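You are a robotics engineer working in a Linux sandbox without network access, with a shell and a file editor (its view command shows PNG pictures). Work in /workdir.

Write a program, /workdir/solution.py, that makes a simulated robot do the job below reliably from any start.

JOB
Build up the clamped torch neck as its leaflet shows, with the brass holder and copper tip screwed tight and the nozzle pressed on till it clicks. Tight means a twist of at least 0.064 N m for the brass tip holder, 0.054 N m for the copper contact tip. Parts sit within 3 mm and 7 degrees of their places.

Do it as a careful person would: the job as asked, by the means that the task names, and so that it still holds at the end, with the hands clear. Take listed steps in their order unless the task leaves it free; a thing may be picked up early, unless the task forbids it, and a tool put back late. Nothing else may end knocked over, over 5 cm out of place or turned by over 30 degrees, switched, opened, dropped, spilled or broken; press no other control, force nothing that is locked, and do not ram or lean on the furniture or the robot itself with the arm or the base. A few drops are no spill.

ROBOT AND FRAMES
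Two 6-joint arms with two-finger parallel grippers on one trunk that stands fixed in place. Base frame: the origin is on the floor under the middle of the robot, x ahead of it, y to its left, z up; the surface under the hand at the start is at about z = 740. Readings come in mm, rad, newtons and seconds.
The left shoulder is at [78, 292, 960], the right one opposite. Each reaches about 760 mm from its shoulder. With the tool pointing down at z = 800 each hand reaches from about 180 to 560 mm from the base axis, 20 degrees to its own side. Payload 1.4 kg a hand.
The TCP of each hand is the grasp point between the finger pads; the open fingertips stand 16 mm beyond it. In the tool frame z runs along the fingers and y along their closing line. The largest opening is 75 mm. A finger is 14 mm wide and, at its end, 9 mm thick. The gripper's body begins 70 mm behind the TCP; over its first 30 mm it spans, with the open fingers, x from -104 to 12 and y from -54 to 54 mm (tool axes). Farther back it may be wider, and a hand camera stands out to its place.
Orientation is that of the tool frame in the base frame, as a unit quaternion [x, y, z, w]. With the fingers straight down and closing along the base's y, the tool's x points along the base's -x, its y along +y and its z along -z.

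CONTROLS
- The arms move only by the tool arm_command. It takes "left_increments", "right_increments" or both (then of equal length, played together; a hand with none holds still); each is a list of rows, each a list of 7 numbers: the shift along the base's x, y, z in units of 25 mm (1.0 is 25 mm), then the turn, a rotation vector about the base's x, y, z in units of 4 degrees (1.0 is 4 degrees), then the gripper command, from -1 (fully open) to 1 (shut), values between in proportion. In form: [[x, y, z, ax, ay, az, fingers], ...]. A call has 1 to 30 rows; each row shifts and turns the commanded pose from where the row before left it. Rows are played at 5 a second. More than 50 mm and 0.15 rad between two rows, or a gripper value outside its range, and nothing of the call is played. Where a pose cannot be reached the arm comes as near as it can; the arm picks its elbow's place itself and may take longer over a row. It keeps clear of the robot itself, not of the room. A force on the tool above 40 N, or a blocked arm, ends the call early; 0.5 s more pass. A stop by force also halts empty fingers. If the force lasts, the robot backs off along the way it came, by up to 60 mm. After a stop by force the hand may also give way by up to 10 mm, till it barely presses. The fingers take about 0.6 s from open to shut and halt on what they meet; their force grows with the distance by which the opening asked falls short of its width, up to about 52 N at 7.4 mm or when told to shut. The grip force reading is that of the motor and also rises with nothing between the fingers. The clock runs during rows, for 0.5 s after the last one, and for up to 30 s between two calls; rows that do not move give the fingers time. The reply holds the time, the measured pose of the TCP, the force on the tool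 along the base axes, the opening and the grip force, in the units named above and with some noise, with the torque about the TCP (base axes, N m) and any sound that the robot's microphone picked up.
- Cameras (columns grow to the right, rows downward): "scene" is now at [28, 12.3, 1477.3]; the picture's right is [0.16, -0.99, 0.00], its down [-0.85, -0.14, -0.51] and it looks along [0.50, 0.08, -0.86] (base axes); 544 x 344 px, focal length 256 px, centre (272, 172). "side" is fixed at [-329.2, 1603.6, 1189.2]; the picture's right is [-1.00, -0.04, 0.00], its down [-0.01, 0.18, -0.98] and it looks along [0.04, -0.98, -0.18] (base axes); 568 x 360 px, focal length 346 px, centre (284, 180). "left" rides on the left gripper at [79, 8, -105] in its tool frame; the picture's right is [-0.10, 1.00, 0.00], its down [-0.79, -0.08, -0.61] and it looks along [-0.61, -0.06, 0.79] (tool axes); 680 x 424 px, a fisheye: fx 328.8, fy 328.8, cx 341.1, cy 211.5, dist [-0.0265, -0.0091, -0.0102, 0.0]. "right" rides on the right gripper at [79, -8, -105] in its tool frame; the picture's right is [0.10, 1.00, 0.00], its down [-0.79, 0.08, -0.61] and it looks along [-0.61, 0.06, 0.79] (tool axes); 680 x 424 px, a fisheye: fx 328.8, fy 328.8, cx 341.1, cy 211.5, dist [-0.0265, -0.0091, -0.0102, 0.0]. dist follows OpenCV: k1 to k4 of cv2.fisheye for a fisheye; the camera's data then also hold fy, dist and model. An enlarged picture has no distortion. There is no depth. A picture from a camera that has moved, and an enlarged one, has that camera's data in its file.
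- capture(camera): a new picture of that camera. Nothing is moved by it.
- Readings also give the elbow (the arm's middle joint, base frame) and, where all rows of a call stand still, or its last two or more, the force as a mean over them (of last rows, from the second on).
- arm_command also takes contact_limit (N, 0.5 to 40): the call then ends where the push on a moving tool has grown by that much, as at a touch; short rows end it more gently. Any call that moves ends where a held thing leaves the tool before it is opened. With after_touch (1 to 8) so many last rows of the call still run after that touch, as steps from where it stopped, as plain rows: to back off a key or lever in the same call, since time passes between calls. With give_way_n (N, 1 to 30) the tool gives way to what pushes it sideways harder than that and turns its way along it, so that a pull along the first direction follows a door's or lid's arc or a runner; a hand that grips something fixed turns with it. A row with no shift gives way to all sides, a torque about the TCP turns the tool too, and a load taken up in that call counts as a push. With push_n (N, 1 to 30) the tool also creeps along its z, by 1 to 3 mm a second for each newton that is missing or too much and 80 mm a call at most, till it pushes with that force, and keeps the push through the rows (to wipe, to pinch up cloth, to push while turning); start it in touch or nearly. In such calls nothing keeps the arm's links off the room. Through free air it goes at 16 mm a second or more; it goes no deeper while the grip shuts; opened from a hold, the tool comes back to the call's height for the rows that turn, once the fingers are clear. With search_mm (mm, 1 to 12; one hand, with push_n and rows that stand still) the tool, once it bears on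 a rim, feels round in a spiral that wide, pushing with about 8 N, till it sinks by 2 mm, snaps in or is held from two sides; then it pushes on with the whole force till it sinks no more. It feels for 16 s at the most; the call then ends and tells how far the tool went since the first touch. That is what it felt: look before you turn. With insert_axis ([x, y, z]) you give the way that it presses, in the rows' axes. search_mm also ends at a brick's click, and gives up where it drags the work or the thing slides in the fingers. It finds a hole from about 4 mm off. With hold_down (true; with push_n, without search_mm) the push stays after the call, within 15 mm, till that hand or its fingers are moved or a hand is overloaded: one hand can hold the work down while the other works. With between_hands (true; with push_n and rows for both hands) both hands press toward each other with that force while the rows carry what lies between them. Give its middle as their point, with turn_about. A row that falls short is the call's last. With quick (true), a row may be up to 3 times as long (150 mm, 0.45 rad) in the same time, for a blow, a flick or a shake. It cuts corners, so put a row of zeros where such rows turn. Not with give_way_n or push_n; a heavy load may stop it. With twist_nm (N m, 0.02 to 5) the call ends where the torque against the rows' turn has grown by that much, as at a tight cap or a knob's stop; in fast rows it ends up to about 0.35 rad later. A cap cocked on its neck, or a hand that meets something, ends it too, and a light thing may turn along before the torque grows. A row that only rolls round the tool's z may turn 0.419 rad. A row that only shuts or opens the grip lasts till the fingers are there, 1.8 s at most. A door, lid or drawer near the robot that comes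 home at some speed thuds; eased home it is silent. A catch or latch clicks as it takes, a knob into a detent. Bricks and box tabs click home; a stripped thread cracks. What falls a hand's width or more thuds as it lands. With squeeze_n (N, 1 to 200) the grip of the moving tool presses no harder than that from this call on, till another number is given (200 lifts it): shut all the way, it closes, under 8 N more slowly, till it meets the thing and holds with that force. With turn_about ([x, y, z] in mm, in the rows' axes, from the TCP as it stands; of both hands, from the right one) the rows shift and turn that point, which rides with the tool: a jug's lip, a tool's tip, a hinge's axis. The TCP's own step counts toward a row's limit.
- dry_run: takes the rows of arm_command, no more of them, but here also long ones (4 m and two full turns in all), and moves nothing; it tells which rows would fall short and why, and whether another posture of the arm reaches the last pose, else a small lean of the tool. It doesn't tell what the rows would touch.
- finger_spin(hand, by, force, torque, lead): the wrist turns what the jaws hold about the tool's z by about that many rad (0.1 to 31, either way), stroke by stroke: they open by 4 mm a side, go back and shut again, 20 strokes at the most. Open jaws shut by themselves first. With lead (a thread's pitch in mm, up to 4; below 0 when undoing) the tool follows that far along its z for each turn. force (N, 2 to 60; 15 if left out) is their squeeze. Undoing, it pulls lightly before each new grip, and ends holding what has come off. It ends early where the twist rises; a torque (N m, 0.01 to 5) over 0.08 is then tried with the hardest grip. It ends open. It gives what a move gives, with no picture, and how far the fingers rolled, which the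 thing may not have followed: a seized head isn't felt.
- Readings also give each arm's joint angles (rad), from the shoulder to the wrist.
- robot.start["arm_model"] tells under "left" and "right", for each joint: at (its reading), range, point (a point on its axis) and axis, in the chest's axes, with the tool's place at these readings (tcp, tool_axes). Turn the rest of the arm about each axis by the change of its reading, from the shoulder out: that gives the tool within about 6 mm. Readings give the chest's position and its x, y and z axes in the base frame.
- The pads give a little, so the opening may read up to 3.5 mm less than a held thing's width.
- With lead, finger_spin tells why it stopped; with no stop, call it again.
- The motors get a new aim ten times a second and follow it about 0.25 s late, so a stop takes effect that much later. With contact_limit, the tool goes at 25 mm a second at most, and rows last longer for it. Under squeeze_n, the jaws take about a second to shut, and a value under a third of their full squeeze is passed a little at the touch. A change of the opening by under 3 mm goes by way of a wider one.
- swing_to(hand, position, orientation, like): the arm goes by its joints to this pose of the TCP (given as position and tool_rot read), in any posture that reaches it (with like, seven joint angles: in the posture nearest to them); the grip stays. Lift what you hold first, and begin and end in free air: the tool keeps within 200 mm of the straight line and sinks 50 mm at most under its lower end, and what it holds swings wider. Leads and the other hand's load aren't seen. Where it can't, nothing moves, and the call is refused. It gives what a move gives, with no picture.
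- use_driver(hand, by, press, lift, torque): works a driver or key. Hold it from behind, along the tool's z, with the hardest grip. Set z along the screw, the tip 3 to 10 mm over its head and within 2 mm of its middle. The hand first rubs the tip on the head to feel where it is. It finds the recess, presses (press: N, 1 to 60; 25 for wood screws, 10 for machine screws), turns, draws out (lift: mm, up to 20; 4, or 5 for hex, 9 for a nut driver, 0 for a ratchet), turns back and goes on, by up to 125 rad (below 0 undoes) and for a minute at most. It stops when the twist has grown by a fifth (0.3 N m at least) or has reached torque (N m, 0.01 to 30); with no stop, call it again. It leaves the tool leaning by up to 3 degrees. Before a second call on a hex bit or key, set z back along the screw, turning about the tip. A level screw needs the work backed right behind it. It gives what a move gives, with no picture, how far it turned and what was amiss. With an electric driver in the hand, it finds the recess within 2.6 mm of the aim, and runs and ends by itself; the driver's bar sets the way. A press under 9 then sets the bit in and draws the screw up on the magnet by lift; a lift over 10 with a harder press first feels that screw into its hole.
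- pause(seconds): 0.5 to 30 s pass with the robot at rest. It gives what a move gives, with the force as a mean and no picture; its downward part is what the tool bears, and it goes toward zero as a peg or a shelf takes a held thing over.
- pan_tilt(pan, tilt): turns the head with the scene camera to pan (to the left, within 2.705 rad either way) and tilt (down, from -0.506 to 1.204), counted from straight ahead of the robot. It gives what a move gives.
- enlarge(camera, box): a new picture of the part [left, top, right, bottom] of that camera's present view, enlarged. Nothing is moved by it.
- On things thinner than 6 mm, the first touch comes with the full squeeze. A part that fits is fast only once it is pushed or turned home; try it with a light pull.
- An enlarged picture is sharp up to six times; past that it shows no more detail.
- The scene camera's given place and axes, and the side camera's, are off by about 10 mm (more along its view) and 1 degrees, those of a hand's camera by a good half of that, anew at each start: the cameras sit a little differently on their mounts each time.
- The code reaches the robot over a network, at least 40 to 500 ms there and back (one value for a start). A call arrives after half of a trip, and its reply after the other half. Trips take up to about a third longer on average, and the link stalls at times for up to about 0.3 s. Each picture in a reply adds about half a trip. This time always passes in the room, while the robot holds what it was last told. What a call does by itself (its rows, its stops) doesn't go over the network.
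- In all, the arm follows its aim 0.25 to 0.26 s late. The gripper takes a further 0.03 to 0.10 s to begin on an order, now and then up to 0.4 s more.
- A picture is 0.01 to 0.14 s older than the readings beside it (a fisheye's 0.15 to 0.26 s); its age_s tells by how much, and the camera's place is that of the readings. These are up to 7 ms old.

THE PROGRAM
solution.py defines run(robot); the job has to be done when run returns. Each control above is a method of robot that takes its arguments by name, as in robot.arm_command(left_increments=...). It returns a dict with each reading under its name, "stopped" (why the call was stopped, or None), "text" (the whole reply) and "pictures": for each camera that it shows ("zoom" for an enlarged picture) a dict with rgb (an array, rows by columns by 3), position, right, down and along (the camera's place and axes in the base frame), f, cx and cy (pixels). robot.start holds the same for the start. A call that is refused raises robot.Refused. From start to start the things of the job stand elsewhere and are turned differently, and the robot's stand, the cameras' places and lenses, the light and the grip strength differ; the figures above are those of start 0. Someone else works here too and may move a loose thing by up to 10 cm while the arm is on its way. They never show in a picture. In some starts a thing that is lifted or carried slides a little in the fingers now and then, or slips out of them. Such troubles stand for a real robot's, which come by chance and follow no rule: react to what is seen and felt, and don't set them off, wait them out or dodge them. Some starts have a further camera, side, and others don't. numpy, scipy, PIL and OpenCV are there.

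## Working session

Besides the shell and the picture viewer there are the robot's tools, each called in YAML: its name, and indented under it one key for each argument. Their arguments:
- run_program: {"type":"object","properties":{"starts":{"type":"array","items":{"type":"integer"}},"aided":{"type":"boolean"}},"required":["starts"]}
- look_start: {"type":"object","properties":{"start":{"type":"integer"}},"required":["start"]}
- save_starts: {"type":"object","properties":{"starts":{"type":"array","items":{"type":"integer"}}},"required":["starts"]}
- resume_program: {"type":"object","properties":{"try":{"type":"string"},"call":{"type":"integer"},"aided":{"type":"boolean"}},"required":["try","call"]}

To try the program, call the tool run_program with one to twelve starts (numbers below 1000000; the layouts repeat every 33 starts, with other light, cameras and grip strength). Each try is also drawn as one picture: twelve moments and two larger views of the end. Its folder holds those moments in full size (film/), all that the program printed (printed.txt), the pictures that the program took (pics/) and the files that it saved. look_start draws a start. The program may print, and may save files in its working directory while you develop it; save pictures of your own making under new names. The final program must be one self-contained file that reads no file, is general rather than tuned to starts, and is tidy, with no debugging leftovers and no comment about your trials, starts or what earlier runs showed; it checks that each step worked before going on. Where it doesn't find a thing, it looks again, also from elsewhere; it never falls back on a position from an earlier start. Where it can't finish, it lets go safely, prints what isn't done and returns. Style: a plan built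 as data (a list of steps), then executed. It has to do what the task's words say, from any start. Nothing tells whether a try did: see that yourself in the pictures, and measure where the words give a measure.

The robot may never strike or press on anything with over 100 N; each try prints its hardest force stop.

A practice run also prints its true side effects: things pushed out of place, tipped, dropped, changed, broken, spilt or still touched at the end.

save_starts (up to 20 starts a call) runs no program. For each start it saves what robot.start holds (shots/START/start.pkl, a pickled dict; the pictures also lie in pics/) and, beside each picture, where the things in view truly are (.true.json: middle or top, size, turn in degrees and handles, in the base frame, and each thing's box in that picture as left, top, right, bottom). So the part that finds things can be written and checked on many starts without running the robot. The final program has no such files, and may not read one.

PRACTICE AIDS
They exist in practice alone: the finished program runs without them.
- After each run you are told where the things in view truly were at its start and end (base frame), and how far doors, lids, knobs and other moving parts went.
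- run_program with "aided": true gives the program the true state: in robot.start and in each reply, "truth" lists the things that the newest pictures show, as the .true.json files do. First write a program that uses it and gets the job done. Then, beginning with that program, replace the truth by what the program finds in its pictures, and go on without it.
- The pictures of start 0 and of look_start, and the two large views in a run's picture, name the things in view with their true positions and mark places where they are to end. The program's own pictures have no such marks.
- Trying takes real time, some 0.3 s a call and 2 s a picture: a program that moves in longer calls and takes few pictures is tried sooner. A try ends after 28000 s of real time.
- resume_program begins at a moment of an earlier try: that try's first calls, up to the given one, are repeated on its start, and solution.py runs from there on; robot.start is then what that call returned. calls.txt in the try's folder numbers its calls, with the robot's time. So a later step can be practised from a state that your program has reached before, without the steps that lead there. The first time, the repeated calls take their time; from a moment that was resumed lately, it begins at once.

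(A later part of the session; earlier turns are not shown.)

View /workdir/v/a.png

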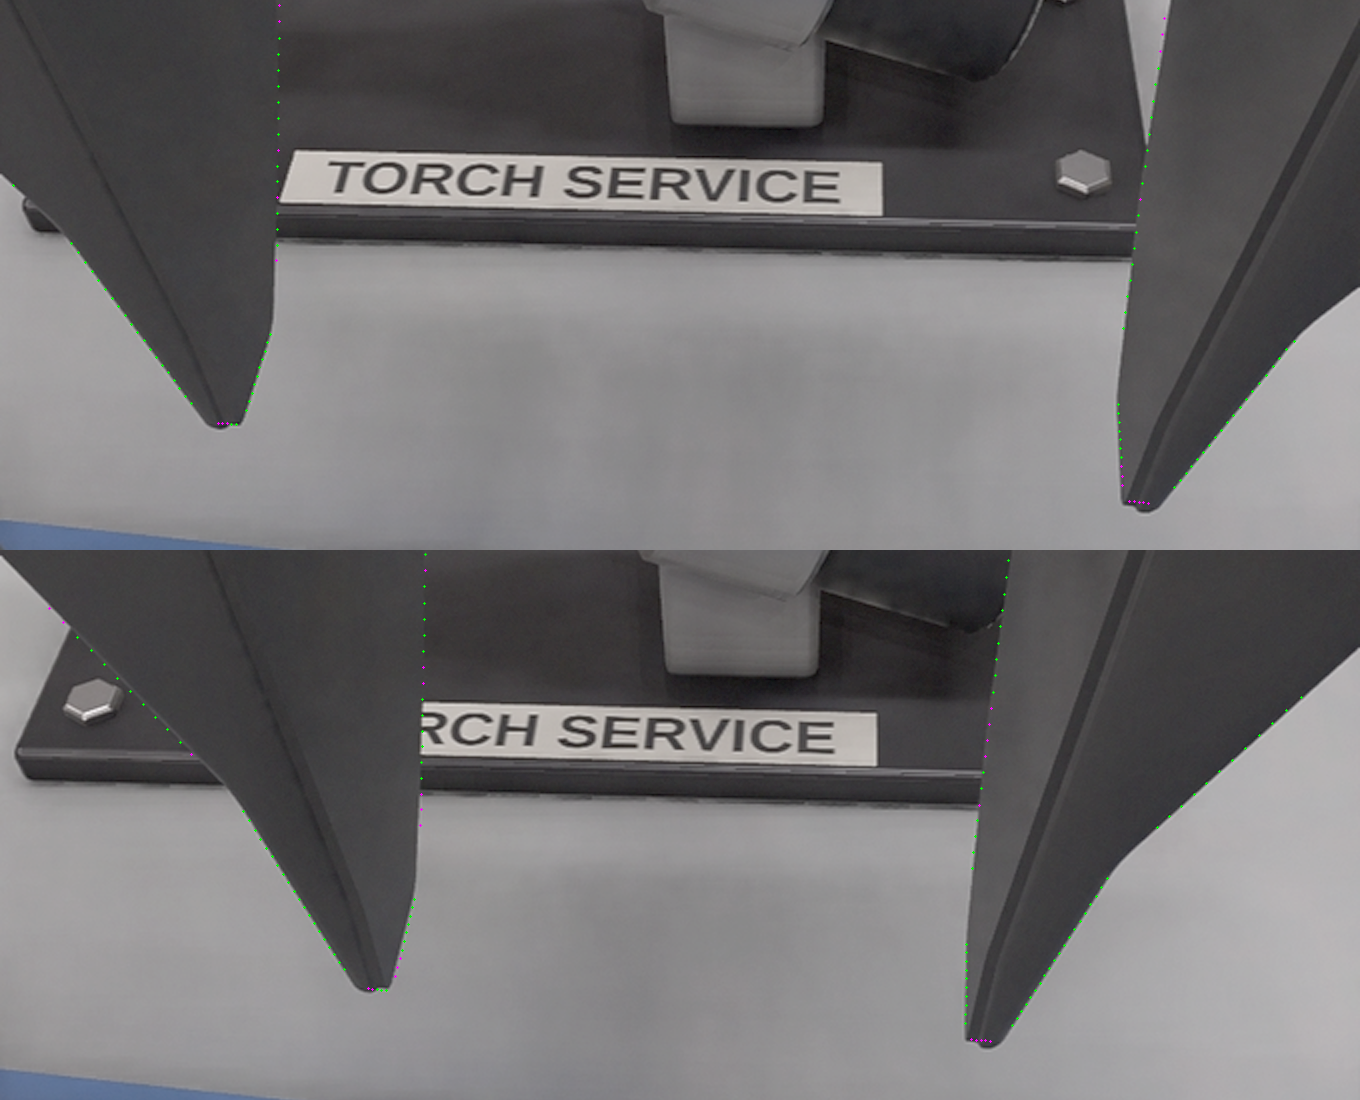

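```bash
cd /workdir && ls -la && ls runs
```

```text
total 184
drwxr-xr-x  8 agent agent  4096 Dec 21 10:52 .
drwxr-xr-x 22 root  root   4096 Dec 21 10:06 ..
drwxr-xr-x  2 agent agent  4096 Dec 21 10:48 __pycache__
-rw-r--r--  1 agent agent   924 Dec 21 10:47 cal.py
-rw-r--r--  1 agent agent  2572 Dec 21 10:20 dev.py
-rw-r--r--  1 agent agent   723 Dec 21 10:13 geo.py
-rw-r--r--  1 agent agent  1650 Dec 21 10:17 kin.py
-rw-r--r--  1 agent agent    38 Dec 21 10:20 last.sh
-rw-r--r--  1 agent agent   729 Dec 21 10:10 mont.py
drwxr-xr-x  2 agent agent  4096 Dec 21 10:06 pics
-rw-r--r--  1 agent agent 73742 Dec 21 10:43 poses.pkl
drwxr-xr-x 10 agent agent  4096 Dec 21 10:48 runs
drwxr-xr-x 22 agent agent  4096 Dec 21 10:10 shots
-rw-r--r--  1 agent agent   707 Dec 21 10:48 solution.py
drwxr-xr-x  3 agent agent  4096 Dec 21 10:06 start0
-rw-r--r--  1 agent agent   792 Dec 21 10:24 t1.py
-rw-r--r--  1 agent agent   766 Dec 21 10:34 t2.py
-rw-r--r--  1 agent agent  2472 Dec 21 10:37 t3.py
-rw-r--r--  1 agent agent   849 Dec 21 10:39 t4.py
-rw-r--r--  1 agent agent  2497 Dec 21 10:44 t5.py
-rw-r--r--  1 agent agent  1345 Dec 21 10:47 t6.py
-rw-r--r--  1 agent agent  1081 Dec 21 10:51 t7.py
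-rw-r--r--  1 agent agent  1742 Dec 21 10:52 t8.py
drwxr-xr-x  2 agent agent  4096 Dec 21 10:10 v
-rw-r--r--  1 agent agent  9145 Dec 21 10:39 vis.py
002_start0
003_start0
004_start0
005_start0
006_start0
006_start33
007_start0
008_start0
```

```bash
cd /workdir && cat kin.py cal.py dev.py
```

```text
import numpy as np
from scipy.spatial.transform import Rotation as Rot
RANGE=np.array([[-2.58309,3.01942],[-1.53589,2.05949],[0.03491,3.05433],[-1.53589,1.53589],[0.03491,3.10669],[-2.05949,2.05949]])
def rv(v): return Rot.from_rotvec(v).as_matrix()
def Rz(a): return rv([0,0,a])
def Ry(a): return rv([0,a,0])
def Rx(a): return rv([a,0,0])
DOWN=np.diag([-1.,1,-1])
def tool(yaw,lean): return Rz(yaw)@Ry(-lean)@DOWN
SG={'left':-1,'right':1}
L1=264.;FA=np.array([245.,60.]);L2=np.hypot(*FA);A2=np.arctan2(60,245);L3=74.;L4=166.3;OFF=44.
def fk(hand,q,links=False):
    s=SG[hand]
    R=Rz(s*q[0]);p=np.array([60,-300.*s,960])+R@[20,0,0];P=[p]
    R=R@Ry(q[1]);p=p+R@[0,0,L1];P.append(p)
    R=R@Ry(q[2]-np.pi/2);p=p+R@[245,0,60];P.append(p)
    R=R@Ry(q[3]-np.pi/2);p=p+R@[0,0,-L3];P.append(p)
    R=R@Rx(-s*(q[4]-np.pi/2))@Rz(-s*q[5])@DOWN
    p=p+R@[OFF,0,L4]
    return (p,R,P) if links else (p,R)
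def ik(hand,p,R):
    s=SG[hand]
    W=p-R@[OFF,0,L4]-np.array([60,-300.*s,960])
    a=np.arctan2(W[1],W[0]);Ra=Rz(-a);W=Ra@W;M=Ra@R@DOWN
    z=M[:,2]
    pitch=np.arctan2(z[0],z[2]);roll=np.arcsin(np.clip(-z[1],-1,1))
    N=Rx(-roll)@Ry(-pitch)@M;spin=np.arctan2(N[1,0],N[0,0])
    x=W[0]-20+L3*np.sin(pitch);h=W[2]+L3*np.cos(pitch);d=np.hypot(x,h)
    c=(d*d+L1*L1-L2*L2)/(2*d*L1)
    if abs(c)>1: return None
    q1=np.arctan2(x,h)-np.arccos(c)
    fx,fz=x-L1*np.sin(q1),h-L1*np.cos(q1)
    b=A2-np.arctan2(fz,fx)
    return np.array([s*a,q1,b-q1+np.pi/2,pitch-b+np.pi/2,np.pi/2-s*roll,-s*spin])
def margin(hand,p,R):
    q=ik(hand,p,R)
    if q is None: return -1
    m=min((q-RANGE[:,0]).min(),(RANGE[:,1]-q).min())
    return min(m,q[2]-A2-0.0)
import numpy as np, cv2
from kin import SG,L1,L3,L4,OFF,DOWN
def rv(v): return cv2.Rodrigues(np.asarray(v,float))[0]
def logm(R): return cv2.Rodrigues(R)[0].ravel()
LINKS=np.array([[20,0,0],[0,0,L1],[245,0,60],[0,0,-L3],[0,0,0],[-OFF,0,-L4]],float)
ZERO=np.array([0,0,np.pi/2,np.pi/2,np.pi/2,0])
def chain(h,q,x,dirn,tau):
    s=SG[h];AX=np.array([[0,0,s],[0,1,0],[0,1,0],[0,1,0],[-s,0,0],[0,0,-s]],float)
    R=np.eye(3);p=np.array([60,-300.*s,960]);cols=[];J=[]
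    for i in range(7):
        p=p+R@x[6*i:6*i+3]
        cols+=[(np.zeros(3),R[:,k]) for k in range(3)]+[(R[:,k],-np.cross(R[:,k],p)) for k in range(3)]
        R=R@rv(x[6*i+3:6*i+6])
        if i==6: break
        a=R@AX[i];J.append(np.r_[a,-np.cross(a,p)])
        R=R@rv(AX[i]*(q[i]-ZERO[i]+x[42+i]*tau[i]+x[48+i]*dirn[i]));p=p+R@LINKS[i]
    J=np.array(J)
    return p,R@DOWN,np.vstack([np.array([np.r_[c] for c in cols]),J*tau[:,None],J*dirn[:,None]]).T
import numpy as np, pickle
from kin import *
np.set_printoptions(precision=2,suppress=True,linewidth=170)
class Arm:
    def __init__(s,robot,hand):
        s.robot=robot;s.hand=hand;s.r=robot.start;s.grip=-1
    def pose(s):
        return np.array(s.r[s.hand+'_position']),Rot.from_quat(s.r[s.hand+'_tool_rot']).as_matrix()
    def q(s): return np.delete(s.r[s.hand+'_joint angles'],2)
    def rows(s,rows,**kw):
        s.r=s.robot.arm_command(**{s.hand+'_increments':[list(map(float,x)) for x in rows]},**kw)
        if s.r['stopped']: print('STOP',s.r['stopped'])
        for l in s.r['text'].split('\n'):
            if 'reach' in l or 'sound' in l or 'heard' in l: print('  !',l)
        return s.r
    def rel(s,d,w=(0,0,0),step=20,n=None,hold=0,**kw):
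        d=np.array(d,float);w=np.array(w,float)
        n=n or int(max(1,np.ceil(np.linalg.norm(d)/step),np.ceil(np.linalg.norm(w)/0.1)))
        row=[*(d/25/n),*(np.degrees(w)/4/n),s.grip]
        rows=[row]*n+[[0]*6+[s.grip]]*hold
        for i in range(0,len(rows),30): s.rows(rows[i:i+30],**kw)
        return s.r
    def to(s,p,R,**kw):
        p0,R0=s.pose()
        return s.rel(np.array(p)-p0,Rot.from_matrix(R@R0.T).as_rotvec(),**kw)
    def err(s,p,R):
        p0,R0=s.pose()
        return p0-p,np.degrees(Rot.from_matrix(R0@R.T).as_rotvec())
    def joint_to(s,p,R):
        q0=s.q();q1=ik(s.hand,np.array(p),R)
        n=int(np.ceil(np.abs(q1-q0).max()/0.05))+1
        P=[s.pose()]+[fk(s.hand,q0+(q1-q0)*k/n) for k in range(1,n+1)]
        rows=[[*((b[0]-a[0])/25),*(np.degrees(Rot.from_matrix(b[1]@a[1].T).as_rotvec())/4),s.grip] for a,b in zip(P,P[1:])]
        for i in range(0,len(rows),30): s.rows(rows[i:i+30])
CAMP={'left':np.array([79,8,-105.]),'right':np.array([79,-8,-105.])}
def camrot(hand):
    s=SG[hand]
    M=np.array([[0.0995*s,0.995,0],[-0.79,0.079*s,-0.609],[-0.606,0.0606*s,0.793]]).T
    return Rot.from_matrix(M).as_matrix()
def fishpix(A,X):
    p,R=A.pose();c=p+R@CAMP[A.hand];x=(R@camrot(A.hand)).T@(np.array(X)-c)
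    r=np.hypot(x[0],x[1]);t=np.arctan2(r,x[2]);td=t*(1-0.0265*t**2-0.0091*t**4-0.0102*t**6)
    return np.array([341.1,211.5])+328.8*td*x[:2]/r
LOG=[]
def zoom(A,uv,w,h=None,tag=''):
    h=h or w
    u=np.clip(uv[0],w/2,680-w/2);v=np.clip(uv[1],h/2,424-h/2)
    r=A.robot.enlarge(camera=A.hand,box=[int(u-w/2),int(v-h/2),int(u+w/2),int(v+h/2)])
    p=r['pictures']['zoom']
    LOG.append(dict(pic=p,hand=A.hand,q=A.q(),pose=A.pose(),tag=tag,truth=r.get('truth'),gap=A.r[A.hand+'_finger_gap']))
    return p
def dump(): pickle.dump(LOG,open('log.pkl','wb'))
```

```bash
cd /workdir && cat vis.py t5.py t6.py t8.py
```

```text
import numpy as np, cv2
from scipy.spatial.transform import Rotation as Rot
from scipy.ndimage import map_coordinates
def unit(v): v=np.asarray(v,float); return v/np.linalg.norm(v,axis=-1,keepdims=True)
def rv(v): return cv2.Rodrigues(np.asarray(v,float))[0]
def swing(a,b):
    c=np.cross(a,b);s=np.linalg.norm(c)
    if s<1e-9: return np.eye(3) if np.dot(a,b)>0 else np.diag([1.,-1,-1])
    return rv(c/s*np.arctan2(s,np.dot(a,b)))
class View:
    def __init__(s,pic,R=None,t=None):
        s.rgb=np.asarray(pic['rgb']);s.f=pic['f'];s.c=np.array([pic['cx'],pic['cy']])-0.5
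        s.R=Rot.from_matrix(np.array([pic['right'],pic['down'],pic['along']]).T).as_matrix() if R is None else R
        s.t=np.array(pic['position'],float) if t is None else t
        g=cv2.GaussianBlur(s.rgb.astype(np.float32),(0,0),1.0)
        s.gx=cv2.Sobel(g,-1,1,0)/8;s.gy=cv2.Sobel(g,-1,0,1)/8
        s.level=cv2.GaussianBlur(g.mean(-1),(0,0),3)+25
    def project(s,X):
        x=(X-s.t)@s.R
        return s.c+s.f*x[...,:2]/x[...,2:]
    def ray(s,uv):
        uv=np.asarray(uv,float)
        return unit(np.concatenate([(uv-s.c)/s.f,np.ones(uv.shape[:-1]+(1,))],-1)@s.R.T)
    def across(s,uv,n):
        m=uv.astype(np.float32)
        gx=cv2.remap(s.gx,m[...,0],m[...,1],cv2.INTER_LINEAR);gy=cv2.remap(s.gy,m[...,0],m[...,1],cv2.INTER_LINEAR)
        return gx*n[...,:1]+gy*n[...,1:]
class Lathe:
    def __init__(s,outer,rims,bore=0):
        s.outer=np.array(outer,float);s.rims=rims;s.bore=bore
    def hidden(s,P,C):
        d=unit(C-P);t=np.geomspace(0.25,90,40)
        Q=P[:,None]+t[:,None]*d[:,None]
        r=np.hypot(Q[...,0],Q[...,1]);R=np.interp(Q[...,2],s.outer[:,0],s.outer[:,1],0,0)
        return ((r<R-0.08)&(r>s.bore+0.08)).any(1)
    def edges(s,C,step=1.0):
        rho=np.hypot(C[0],C[1]);fc=np.arctan2(C[1],C[0]);P=[];T=[];I=[]
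        for k,((z0,r0),(z1,r1)) in enumerate(zip(s.outer,s.outer[1:])):
            if z1-z0<1.6: continue
            c=(r0+(C[2]-z0)*(r1-r0)/(z1-z0))/rho
            if abs(c)>0.98: continue
            n=max(2,int((z1-z0)/step));u=(np.arange(n)+.5)/n
            for f in (fc+np.arccos(c),fc-np.arccos(c)):
                a=np.array([r0*np.cos(f),r0*np.sin(f),z0]);b=np.array([r1*np.cos(f),r1*np.sin(f),z1])
                P.append(a+u[:,None]*(b-a));T.append(np.tile(unit(b-a),(n,1)));I+=[k]*n
        for k,(z,r) in enumerate(s.rims):
            n=max(12,int(2*np.pi*r/step));f=fc+(np.arange(n)+.5)*2*np.pi/n
            P.append(np.c_[r*np.cos(f),r*np.sin(f),np.full(n,z)]);T.append(np.c_[-np.sin(f),np.cos(f),0*f]);I+=[100+k]*n
        P=np.vstack(P);T=np.vstack(T);ok=~s.hidden(P,C)
        return P[ok],T[ok],np.array(I)[ok]
def outline(view,shape,p,R,step=1.0):
    P,T,I=shape.edges((view.t-p)@R,step)
    X=P@R.T+p;uv=view.project(X);d=unit(view.project(X+0.01*T@R.T)-uv)
    return P,uv,np.c_[-d[:,1],d[:,0]],I
def offsets(view,uv,n,reach):
    s=np.arange(-reach,reach+.01,.5);t=np.c_[n[:,1],-n[:,0]]
    g=sum(view.across(uv[:,None]+s[:,None]*n[:,None]+k*t[:,None],n[:,None]) for k in(-1.5,0,1.5))/3
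    g=np.linalg.norm(g,axis=-1)/map_coordinates(view.level,uv.T[::-1],order=0,mode='nearest')[:,None]
    peak=np.zeros_like(g,bool);peak[:,1:-1]=(g[:,1:-1]>=g[:,:-2])&(g[:,1:-1]>g[:,2:])
    sc=np.where(peak,np.minimum(g,0.06)*np.exp(-0.5*(s/(0.7*reach))**2),0)
    k=np.clip(sc.argmax(1),1,len(s)-2);i=np.arange(len(k))
    a,b,c=g[i,k-1],g[i,k],g[i,k+1]
    d=s[k]+0.5*np.clip(0.5*(a-c)/np.minimum(a-2*b+c,-1e-9),-1,1)
    return d,np.where(sc.max(1)>0,np.clip((b-0.008)/0.03,0,1),0)
def fit(view,shape,p,R,reaches=(10,6,4,3,2,2),tilt_sd=0.1,step=0.7):
    p=np.array(p,float);z0=R[:,2].copy()
    for reach in reaches:
        P,uv,n,I=outline(view,shape,p,R,step)
        d,w=offsets(view,uv,n,reach)
        X=P@R.T;J=[]
        for k in range(5):
            dX=np.eye(3)[k] if k<3 else np.cross(R[:,k-3],X)
            J.append(((view.project(X+p+1e-3*dX)-uv)*n).sum(1)/1e-3)
        J=np.array(J).T;x=np.zeros(5)
        e=np.cross(R[:,2],z0)@R[:,:2]
        for it in range(6):
            r=d-J@x;W=w/(1+(r/(0.25*reach if it<3 else max(.4,.12*reach)))**2)**2
            H=J.T@(W[:,None]*J)+np.diag([1e-2]*3+[1/tilt_sd**2]*2)
            x=np.linalg.solve(H,J.T@(W*d)+np.r_[0,0,0,e/tilt_sd**2])
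        p=p+x[:3];R=rv(R[:,:2]@x[3:])@R
    r=d-J@x
    return p,R,dict(score=np.mean(w*(abs(r)<1)),r=r,w=w,I=I,uv=uv,n=n,cov=np.linalg.inv(H))
def search(view,shape,p,R,radius=150,depths=(0.8,0.85,0.9,0.95,1,1.05,1.1,1.16,1.23),k=3,top=3):
    g=np.log(cv2.resize(view.rgb.astype(np.float32),None,fx=1/k,fy=1/k,interpolation=cv2.INTER_AREA)+25)
    gx=cv2.Sobel(g,-1,1,0)/8;gy=cv2.Sobel(g,-1,0,1)/8
    a,b,c=(gx*gx).sum(-1),(gy*gy).sum(-1),(gx*gy).sum(-1);m=a+b+0.025**2
    F=np.dstack([(a-b)/m,2*c/m]).astype(np.float32)
    out=[];rad=int(radius/k)
    for s in depths:
        q=view.t+(p-view.t)*s
        P,uv,n,I=outline(view,shape,q,R,1.0)
        ij=np.round((uv+.5)/k-.5).astype(int);lo=ij.min(0);sz=ij.max(0)-lo+1
        T=np.zeros((sz[1],sz[0],2),np.float32)
        np.add.at(T,(ij[:,1]-lo[1],ij[:,0]-lo[0]),np.c_[n[:,0]**2-n[:,1]**2,2*n[:,0]*n[:,1]])
        W=cv2.warpAffine(F,np.float32([[1,0,rad-lo[0]],[0,1,rad-lo[1]]]),tuple(int(v) for v in sz+2*rad))
        S=cv2.matchTemplate(W,T,cv2.TM_CCORR)/len(P)
        _,v,_,loc=cv2.minMaxLoc(S)
        out.append((v,view.t+view.ray(view.project(q)+(np.array(loc)-rad)*k)*np.linalg.norm(q-view.t)))
    out.sort(key=lambda x:-x[0])
    return out[:top]
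def draw(view,items,zoom=1):
    im=cv2.resize(view.rgb,None,fx=zoom,fy=zoom,interpolation=cv2.INTER_CUBIC).copy()
    for info in items:
        for uv,r,w in zip(info['uv'],info['r'],info['w']):
            u,v=np.round((uv+.5)*zoom-.5).astype(int)
            cv2.circle(im,(int(u),int(v)),1,(0,255,0) if abs(r)<1 and w>.3 else (255,0,255),-1)
    return im
def neck(L=28,rc=13.5,b0=7,b1=9.5,hc=10,st=8,ch=1.2):
    return Lathe([(-L-hc,rc-.8),(-L-hc+.8,rc),(-L-.8,rc),(-L,rc-.8),(-L+.001,10),(-ch,10),(0,10-ch),(.001,2.75),(st-1.5,2.75),(st,2)],
       [(-L-hc+.8,rc),(-L,10),(-b1,10.1),(-b0,10.1),(0,10-ch),(st,2)])
def seg(a,b,step,trim=1.5):
    a=np.array(a,float);b=np.array(b,float);L=np.linalg.norm(b-a);n=max(2,int((L-2*trim)/step))
    u=np.linspace(trim/L,1-trim/L,n)
    return a+u[:,None]*(b-a),np.tile((b-a)/L,(n,1))
def near_segment(P,C,a,b,r):
    d=unit(C-P);u=np.linspace(0,1,14)[:,None];Q=np.array(a)+u*(np.array(b)-np.array(a))
    W=Q[None]-P[:,None];t=np.maximum((W*d[:,None]).sum(-1),0)
    return (np.linalg.norm(W-t[...,None]*d[:,None],axis=-1)<r).any(1)
class Fixture:
    def __init__(s,H=145,dy=-70,dx=0,a=35,b=95,th=8.1,l0=-33.25,l1=-20.6,lw=50.5,ly=0,bev=1.2,head=True,**kw):
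        s.H,s.dy,s.dx,s.a,s.b,s.th,s.l0,s.l1,s.lw,s.ly,s.bev=H,dy,dx,a,b,th,l0,l1,lw,ly,bev;s.head=neck(**kw) if head else None
    def edges(s,C,step=1.0):
        o=np.array([s.dx,s.dy,-s.H]);c=C-o;P=[];T=[];I=[]
        def add(a,b,i):
            p,t=seg(o+a,o+b,step*3);P.append(p);T.append(t);I.extend([i]*len(p))
        for k,(nx,ny) in enumerate(((1,0),(-1,0),(0,1),(0,-1))):
            half=s.a if nx else s.b;other=s.b if nx else s.a;n=np.array([nx,ny,0.]);t=np.array([-ny,nx,0.])
            out=c@n-half
            if out>0: m=n*(half-.3*s.bev)+[0,0,.3*s.bev]
            else: m=n*(half-.3*s.bev)+[0,0,s.th-.3*s.bev]
            add(m-t*other,m+t*other,200+k+(4 if out>0 else 0))
        z=s.th;y0,y1=s.ly-s.lw,s.ly+s.lw
        add([s.l0,y0,z],[s.l0,y1,z],210);add([s.l1,y0,z],[s.l1,y1,z],211);add([s.l0,y0,z],[s.l1,y0,z],212);add([s.l0,y1,z],[s.l1,y1,z],213)
        P=np.vstack(P);T=np.vstack(T);I=np.array(I)
        ok=~(near_segment(P,C,o+[0,20,66],o+[0,-62,28],24)|near_segment(P,C,o+[0,20,66],[0,0,-52],12)|near_segment(P,C,[0,0,-52],[0,0,0],15)|near_segment(P,C,o+[0,-30,10],o+[0,-30,30],20))
        P,T,I=P[ok],T[ok],I[ok]
        if s.head is not None:
            p,t,i=s.head.edges(C,step);P=np.vstack([P,p]);T=np.vstack([T,t]);I=np.r_[I,i]
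        return P,T,I
def inside(view,uv,m=4):
    h,w=view.rgb.shape[:2]
    return (uv[:,0]>m)&(uv[:,0]<w-m)&(uv[:,1]>m)&(uv[:,1]<h-m)
def fit6(pairs,p,R,reaches=(14,10,6,4,3,2,2),sd=(30,0.1)):
    p=np.array(p,float)
    for reach in reaches:
        Js=[];ds=[];ws=[];infos=[]
        for view,shape in pairs:
            P,uv,n,I=outline(view,shape,p,R,0.7);ok=inside(view,uv);P,uv,n,I=P[ok],uv[ok],n[ok],I[ok]
            if len(P)==0: continue
            d,w=offsets(view,uv,n,reach);X=P@R.T
            J=np.array([((view.project(X+p+1e-3*(np.eye(3)[k] if k<3 else np.cross(R[:,k-3],X)))-uv)*n).sum(1)/1e-3 for k in range(6)]).T
            Js.append(J);ds.append(d);ws.append(w);infos.append(dict(uv=uv,n=n,I=I,w=w,P=P,J=J,d=d))
        J=np.vstack(Js);d=np.concatenate(ds);w=np.concatenate(ws);x=np.zeros(6)
        for it in range(8):
            r=d-J@x;W=w/(1+(r/(0.5*reach if it<3 else max(.5,.15*reach)))**2)**2
            H=J.T@(W[:,None]*J)+np.diag([1/sd[0]**2]*3+[1/sd[1]**2]*3)
            x=np.linalg.solve(H,J.T@(W*d))
        p=p+x[:3];R=rv(R@x[3:])@R
    for i in infos: i['r']=i['d']-i['J']@x;i['score']=np.mean(i['w']*(abs(i['r'])<1))
    return p,R,infos
from kin import *
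import pickle
from scipy.optimize import least_squares
np.set_printoptions(precision=2,suppress=True,linewidth=170)
O=pickle.load(open('poses.pkl','rb'))
N=np.array([558,-25,885.])
def logm(R): return Rot.from_matrix(R).as_rotvec()
def axes(h,q):
    s=SG[h];p,R,P=fk(h,q,True)
    n=Rz(s*q[0])@[0,1,0];pit=Rz(s*q[0])@Ry(q[1]+q[2]+q[3]-np.pi)
    A=np.array([[0,0,s],n,n,n,-s*pit[:,0],s*R[:,2]]);B=np.array([[60,-300*s,960],P[0],P[1],P[2],P[3],P[3]])
    return p,R,P,A,B
def torques(h,q):
    p,R,P,A,B=axes(h,q)
    M=[(1,(P[0]+P[1])/2,1.2),(2,(P[1]+P[2])/2,1.0),(3,(P[2]+P[3])/2,.45),(4,P[3]+R[:,2]*20,.4),(5,P[3]+R[:,2]*80+R[:,0]*10,.7)]
    return np.array([sum(m*9.81e-3*A[j]@np.cross(c-B[j],[0,0,-1]) for l,c,m in M if l>=j) for j in range(6)])
def data(run,h):
    D=[v for (r,k),v in O.items() if r==run and v['hand']==h]
    Rm=Rot.from_matrix([v['pose'][1].T@v['camR'] for v in D]).mean().as_matrix();tm=np.mean([v['pose'][1].T@(v['camt']-v['pose'][0]) for v in D],0)
    prev=None
    for v in D:
        R=v['camR']@Rm.T;v['qq']=ik(h,v['camt']-R@tm,R);v['tau']=torques(h,v['qq'])
        v['dir']=np.sign(v['qq']-prev) if prev is not None else np.zeros(6);prev=v['qq']
        v['cR']=v['R'].T@v['camR'];v['ct']=N+v['R'].T@(v['camt']-v['p'])
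    return D,Rm,tm
def model(x,v,h,Rm,tm,opt):
    q=v['qq']+np.radians(x[:6]+(x[12:18]*v['tau'] if 'sag' in opt else 0)+(x[18:24]*v['dir'] if 'dir' in opt else 0)+(x[30:36]*(v['qq']-[.5,.6,1.4,.6,1.6,0]) if 'gain' in opt else 0))
    p,R=fk(h,q)
    t=p+R@(tm+x[6:9]);Rc=R@rv(np.radians(x[9:12]))@Rm
    if 'base' in opt:
        B=rv(np.radians(x[27:30]));t=N+B@(t-N)+x[24:27];Rc=B@Rc
    return t,Rc
def res(x,D,h,Rm,tm,opt):
    r=[]
    for v in D:
        t,Rc=model(x,v,h,Rm,tm,opt)
        a=t+Rc@v['cR'].T@(N-v['ct'])-N
        r.append(np.r_[a,np.degrees(logm(Rc@v['cR'].T))*3])
    return np.array(r)
if __name__=='__main__':
  for run in ('006_start0','006_start33'):
    for h in ('right','left'):
        D,Rm,tm=data(run,h)
        print(run,h,tm,np.round(Rm,4).tolist())
        for opt in ([],['sag'],['sag','dir'],['sag','base'],['sag','gain']):
            s=least_squares(lambda x:np.r_[res(x,D,h,Rm,tm,opt).ravel(),x*0.05],np.zeros(36),loss='soft_l1',f_scale=0.5)
            r=res(s.x,D,h,Rm,tm,opt);x=s.x
            print(' ',opt,'mad',1.48*np.median(abs(r),0)/[1,1,1,3,3,3],'\n     dq',x[:6],'cam',x[6:12],*[f'{n} {x[a:a+6]}' for n,a in (('sag',12),('dir',18),('base',24),('gain',30)) if n in opt])
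from t5 import *
from cal import chain
def calib(D,h,Rm,tm,sd,rs=np.array([.25,.25,.25,.6,.6,.6])):
    x=np.zeros(54);rs=np.r_[np.radians(rs[:3]),rs[3:]]
    for it in range(8):
        Js=[];r=[]
        for v in D:
            p,R,J=chain(h,v['qq'],x,v['dir'],v['tau']);t=p+R@tm;Rc=R@Rm;E=v['cR']@Rc.T
            n=t+E.T@(N-v['ct'])
            r.append(np.r_[logm(E),N-n]);Js.append(np.vstack([J[:3],J[3:]+np.cross(J[:3].T,n).T]))
        r=np.array(r);Js=np.array(Js);w=1/(1+((r/rs)**2).sum(1)/12) if it>1 else np.ones(len(D))
        A=(Js/rs[:,None]*np.sqrt(w)[:,None,None]).reshape(-1,54);b=(r/rs*np.sqrt(w)[:,None]).ravel()
        x=x+np.linalg.solve(A.T@A+np.diag(1/sd**2),A.T@b-x/sd**2)
    return x,r*np.r_[[57.3]*3,1,1,1]
def prior(t=5,a=0.5,j=3,sag=0.3,back=0.2,base=10):
    sd=np.tile(np.r_[[t]*3,np.radians([a]*3)],7);sd[:3]=base;sd[36:39]=10;sd[39:42]=np.radians(1.5)
    for i,k in enumerate((2,1,1,1,0,2)): sd[6*i+3+k]=np.radians(j)
    return np.r_[sd,np.radians([sag]*6),np.radians([back]*6)]
if __name__=='__main__':
  for run in ('006_start0','006_start33'):
    for h in ('right','left'):
        D,Rm,tm=data(run,h)
        x,r=calib(D,h,Rm,tm,prior())
        print(run,h,'mad',1.48*np.median(abs(r),0))
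        X=x[:42].reshape(7,6)*np.r_[1,1,1,[57.3]*3];print(np.c_[X,np.r_[x[42:48],0]*57.3,np.r_[x[48:],0]*57.3])
from vis import *
import pickle
from scipy.optimize import least_squares
from PIL import Image
np.set_printoptions(precision=2,suppress=True,linewidth=170)
L=pickle.load(open('runs/008_start0/log.pkl','rb'))[:3]
V=[]
for e in L:
    v=View(e['pic']);p,R=e['pose'];v.t=R.T@(v.t-p);v.R=R.T@v.R;V.append(v)
class Fingers:
    def __init__(s,g,x): s.g=g;s.x=x
    def edges(s,C,step=1):
        P=[];T=[];I=[];x=s.x
        for sg in (1,-1):
            for k,(a,b) in enumerate((([7,x[0],15],[7,x[1],-12]),([7,x[2],-14],[7,x[3],-32]),([6,x[4],16],[-4,x[4],16]),([-6,x[5],14.5],[-30,x[6],-9]),([6.5,0.3,16],[6.5,2.3,16]))):
                a=np.array(a,float);b=np.array(b,float);a[1]=sg*(a[1]+s.g/2);b[1]=sg*(b[1]+s.g/2)
                if k in(2,3) and sg*C[1]>s.g/2-3: continue
                n=(20,12,10,20,5)[k];u=np.linspace(0.1,.9,n)[:,None];P.append(a+u*(b-a));T.append(np.tile(unit(b-a),(n,1)));I+=[k]*n
        return np.vstack(P),np.vstack(T),np.array(I)
x=np.array([3,6.7,7.5,15,0.2,0.2,1.]);t=np.array([-1,3.8,7.])
for reach in (8,5,4,3,3):
    M=[]
    for v,e in zip(V,L):
        P,uv,n,I=outline(v,Fingers(e['gap'],x),t,np.eye(3));d,w=offsets(v,uv,n,reach);M.append((uv+d[:,None]*n,n,w*inside(v,uv)))
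    def f(y): return np.concatenate([w*((outline(v,Fingers(e['gap'],y[3:]),y[:3],np.eye(3))[1]-g)*n).sum(1) for v,e,(g,n,w) in zip(V,L,M)]+[[100*(y[7]-0.0)]])
    s=least_squares(f,np.r_[t,x],loss='cauchy',f_scale=0.7);t,x=s.x[:3],s.x[3:];print(t,x,np.mean(abs(s.fun)))
ims=[]
for v,e in zip(V[:2],L):
    p,R,inf=fit6([(v,Fingers(e['gap'],x))],t,np.eye(3),sd=(30,1e-4));print(p,inf[0]['score'])
    ims.append(draw(v,inf,2)[::-1,::-1][300:850])
Image.fromarray(np.vstack(ims)).point(lambda x:255*(x/255)**0.6).save('v/a.png')
```

View /workdir/start0/pics/000_scene.png

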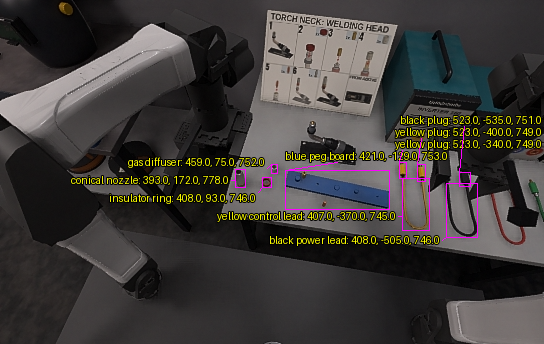

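```bash
cd /workdir && python -c "
import pickle,numpy as np
from PIL import Image
L=pickle.load(open('runs/005_start0/log.pkl','rb'))
for i,e in enumerate(L): print(i,e['tag'],e['pic']['rgb'].shape,e['pic']['f'],e['hand'],e['pose'][0])
ims=[np.asarray(Image.fromarray(e['pic']['rgb'][::-1,::-1]).resize((680,680))) for e in L[3:9]]
Image.fromarray(np.vstack([np.hstack(ims[:3]),np.hstack(ims[3:])])).save('v/a.png')
print(L[4]['truth'])
"; cat runs/005_start0/printed.txt | head -30
```

```text
0 neck (680, 680, 3) 1233.4 right [490.3 -61.  915.1]
1 neck (680, 680, 3) 1225.5 right [520.1 -69.2 891.1]
2 neck (680, 680, 3) 1201.3 right [490.3 -30.9 918.9]
3 neck (680, 680, 3) 1237.4 right [470.2 -69.5 940.2]
4 part (680, 680, 3) 1188.2 right [386.6 -62.4 826.6]
5 part (680, 680, 3) 1191.9 right [ 298.8 -133.7  817.6]
6 part (680, 680, 3) 1190.0 right [408.4  27.4 813. ]
7 part (680, 680, 3) 1188.2 right [361.7  40.6 807.6]
8 part (680, 680, 3) 1107.8 right [364.   71.6 878. ]
[{'name': 'insulator ring', 'centre': [408.0, 93.0, 746.0], 'size': [29.0, 29.0, 12.0], 'yaw': -136.0, 'tilt': 0, 'foot_top_z': [740.0, 752.0]}, {'name': 'gas diffuser', 'centre': [459.0, 75.0, 752.0], 'size': [20.0, 20.0, 24.0], 'yaw': -45.0, 'tilt': 0, 'foot_top_z': [740.0, 764.0]}, {'name': 'brass tip holder', 'centre': [443.0, -22.0, 765.0], 'size': [12.0, 14.0, 26.0], 'yaw': -133.0, 'tilt': 0, 'foot_top_z': [752.0, 778.0]}, {'name': 'copper contact tip', 'centre': [357.0, -93.0, 757.0], 'size': [10.0, 10.0, 34.0], 'yaw': 73.0, 'tilt': 0, 'foot_top_z': [740.0, 774.0]}, {'name': 'conical nozzle', 'centre': [393.0, 172.0, 778.0], 'size': [27.0, 27.0, 76.0], 'yaw': 147.0, 'tilt': 0, 'foot_top_z': [740.0, 816.0]}, {'name': 'blue peg board', 'centre': [421.0, -129.0, 753.0], 'size': [320.0, 56.0, 26.0], 'yaw':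 -94.0, 'tilt': 0, 'foot_top_z': [740.0, 766.0]}, {'name': 'yellow control lead', 'centre': [407.0, -370.0, 745.0], 'corners': [[339.0, -390.0, 743.0], [494.0, -400.0, 749.0], [494.0, -340.0, 749.0], [339.0, -350.0, 743.0]], 'top_z': 749.0}, {'name': 'yellow plug', 'centre': [523.0, -340.0, 749.0], 'size': [18.0, 18.0, 61.0], 'yaw': -90.0, 'tilt': 90, 'foot_top_z': [740.0, 758.0]}, {'name': 'yellow plug', 'centre': [523.0, -400.0, 749.0], 'size': [18.0, 18.0, 61.0], 'yaw': -90.0, 'tilt': 90, 'foot_top_z': [740.0, 758.0]}]
{'name': 'insulator ring', 'centre': [408.0, 93.0, 746.0], 'size': [29.0, 29.0, 12.0], 'yaw': -136.0, 'tilt': 0, 'foot_top_z': [740.0, 752.0]}
  ! right hand out of reach, approached as far as the arm can: row 4 (row 4: the arm would meet the other arm; short by 3.0 mm and 0.0 rad)
  ! right hand out of reach, approached as far as the arm can: row 1 (row 1: the arm would meet the other arm; short by 12.0 mm and 0.017 rad)
```

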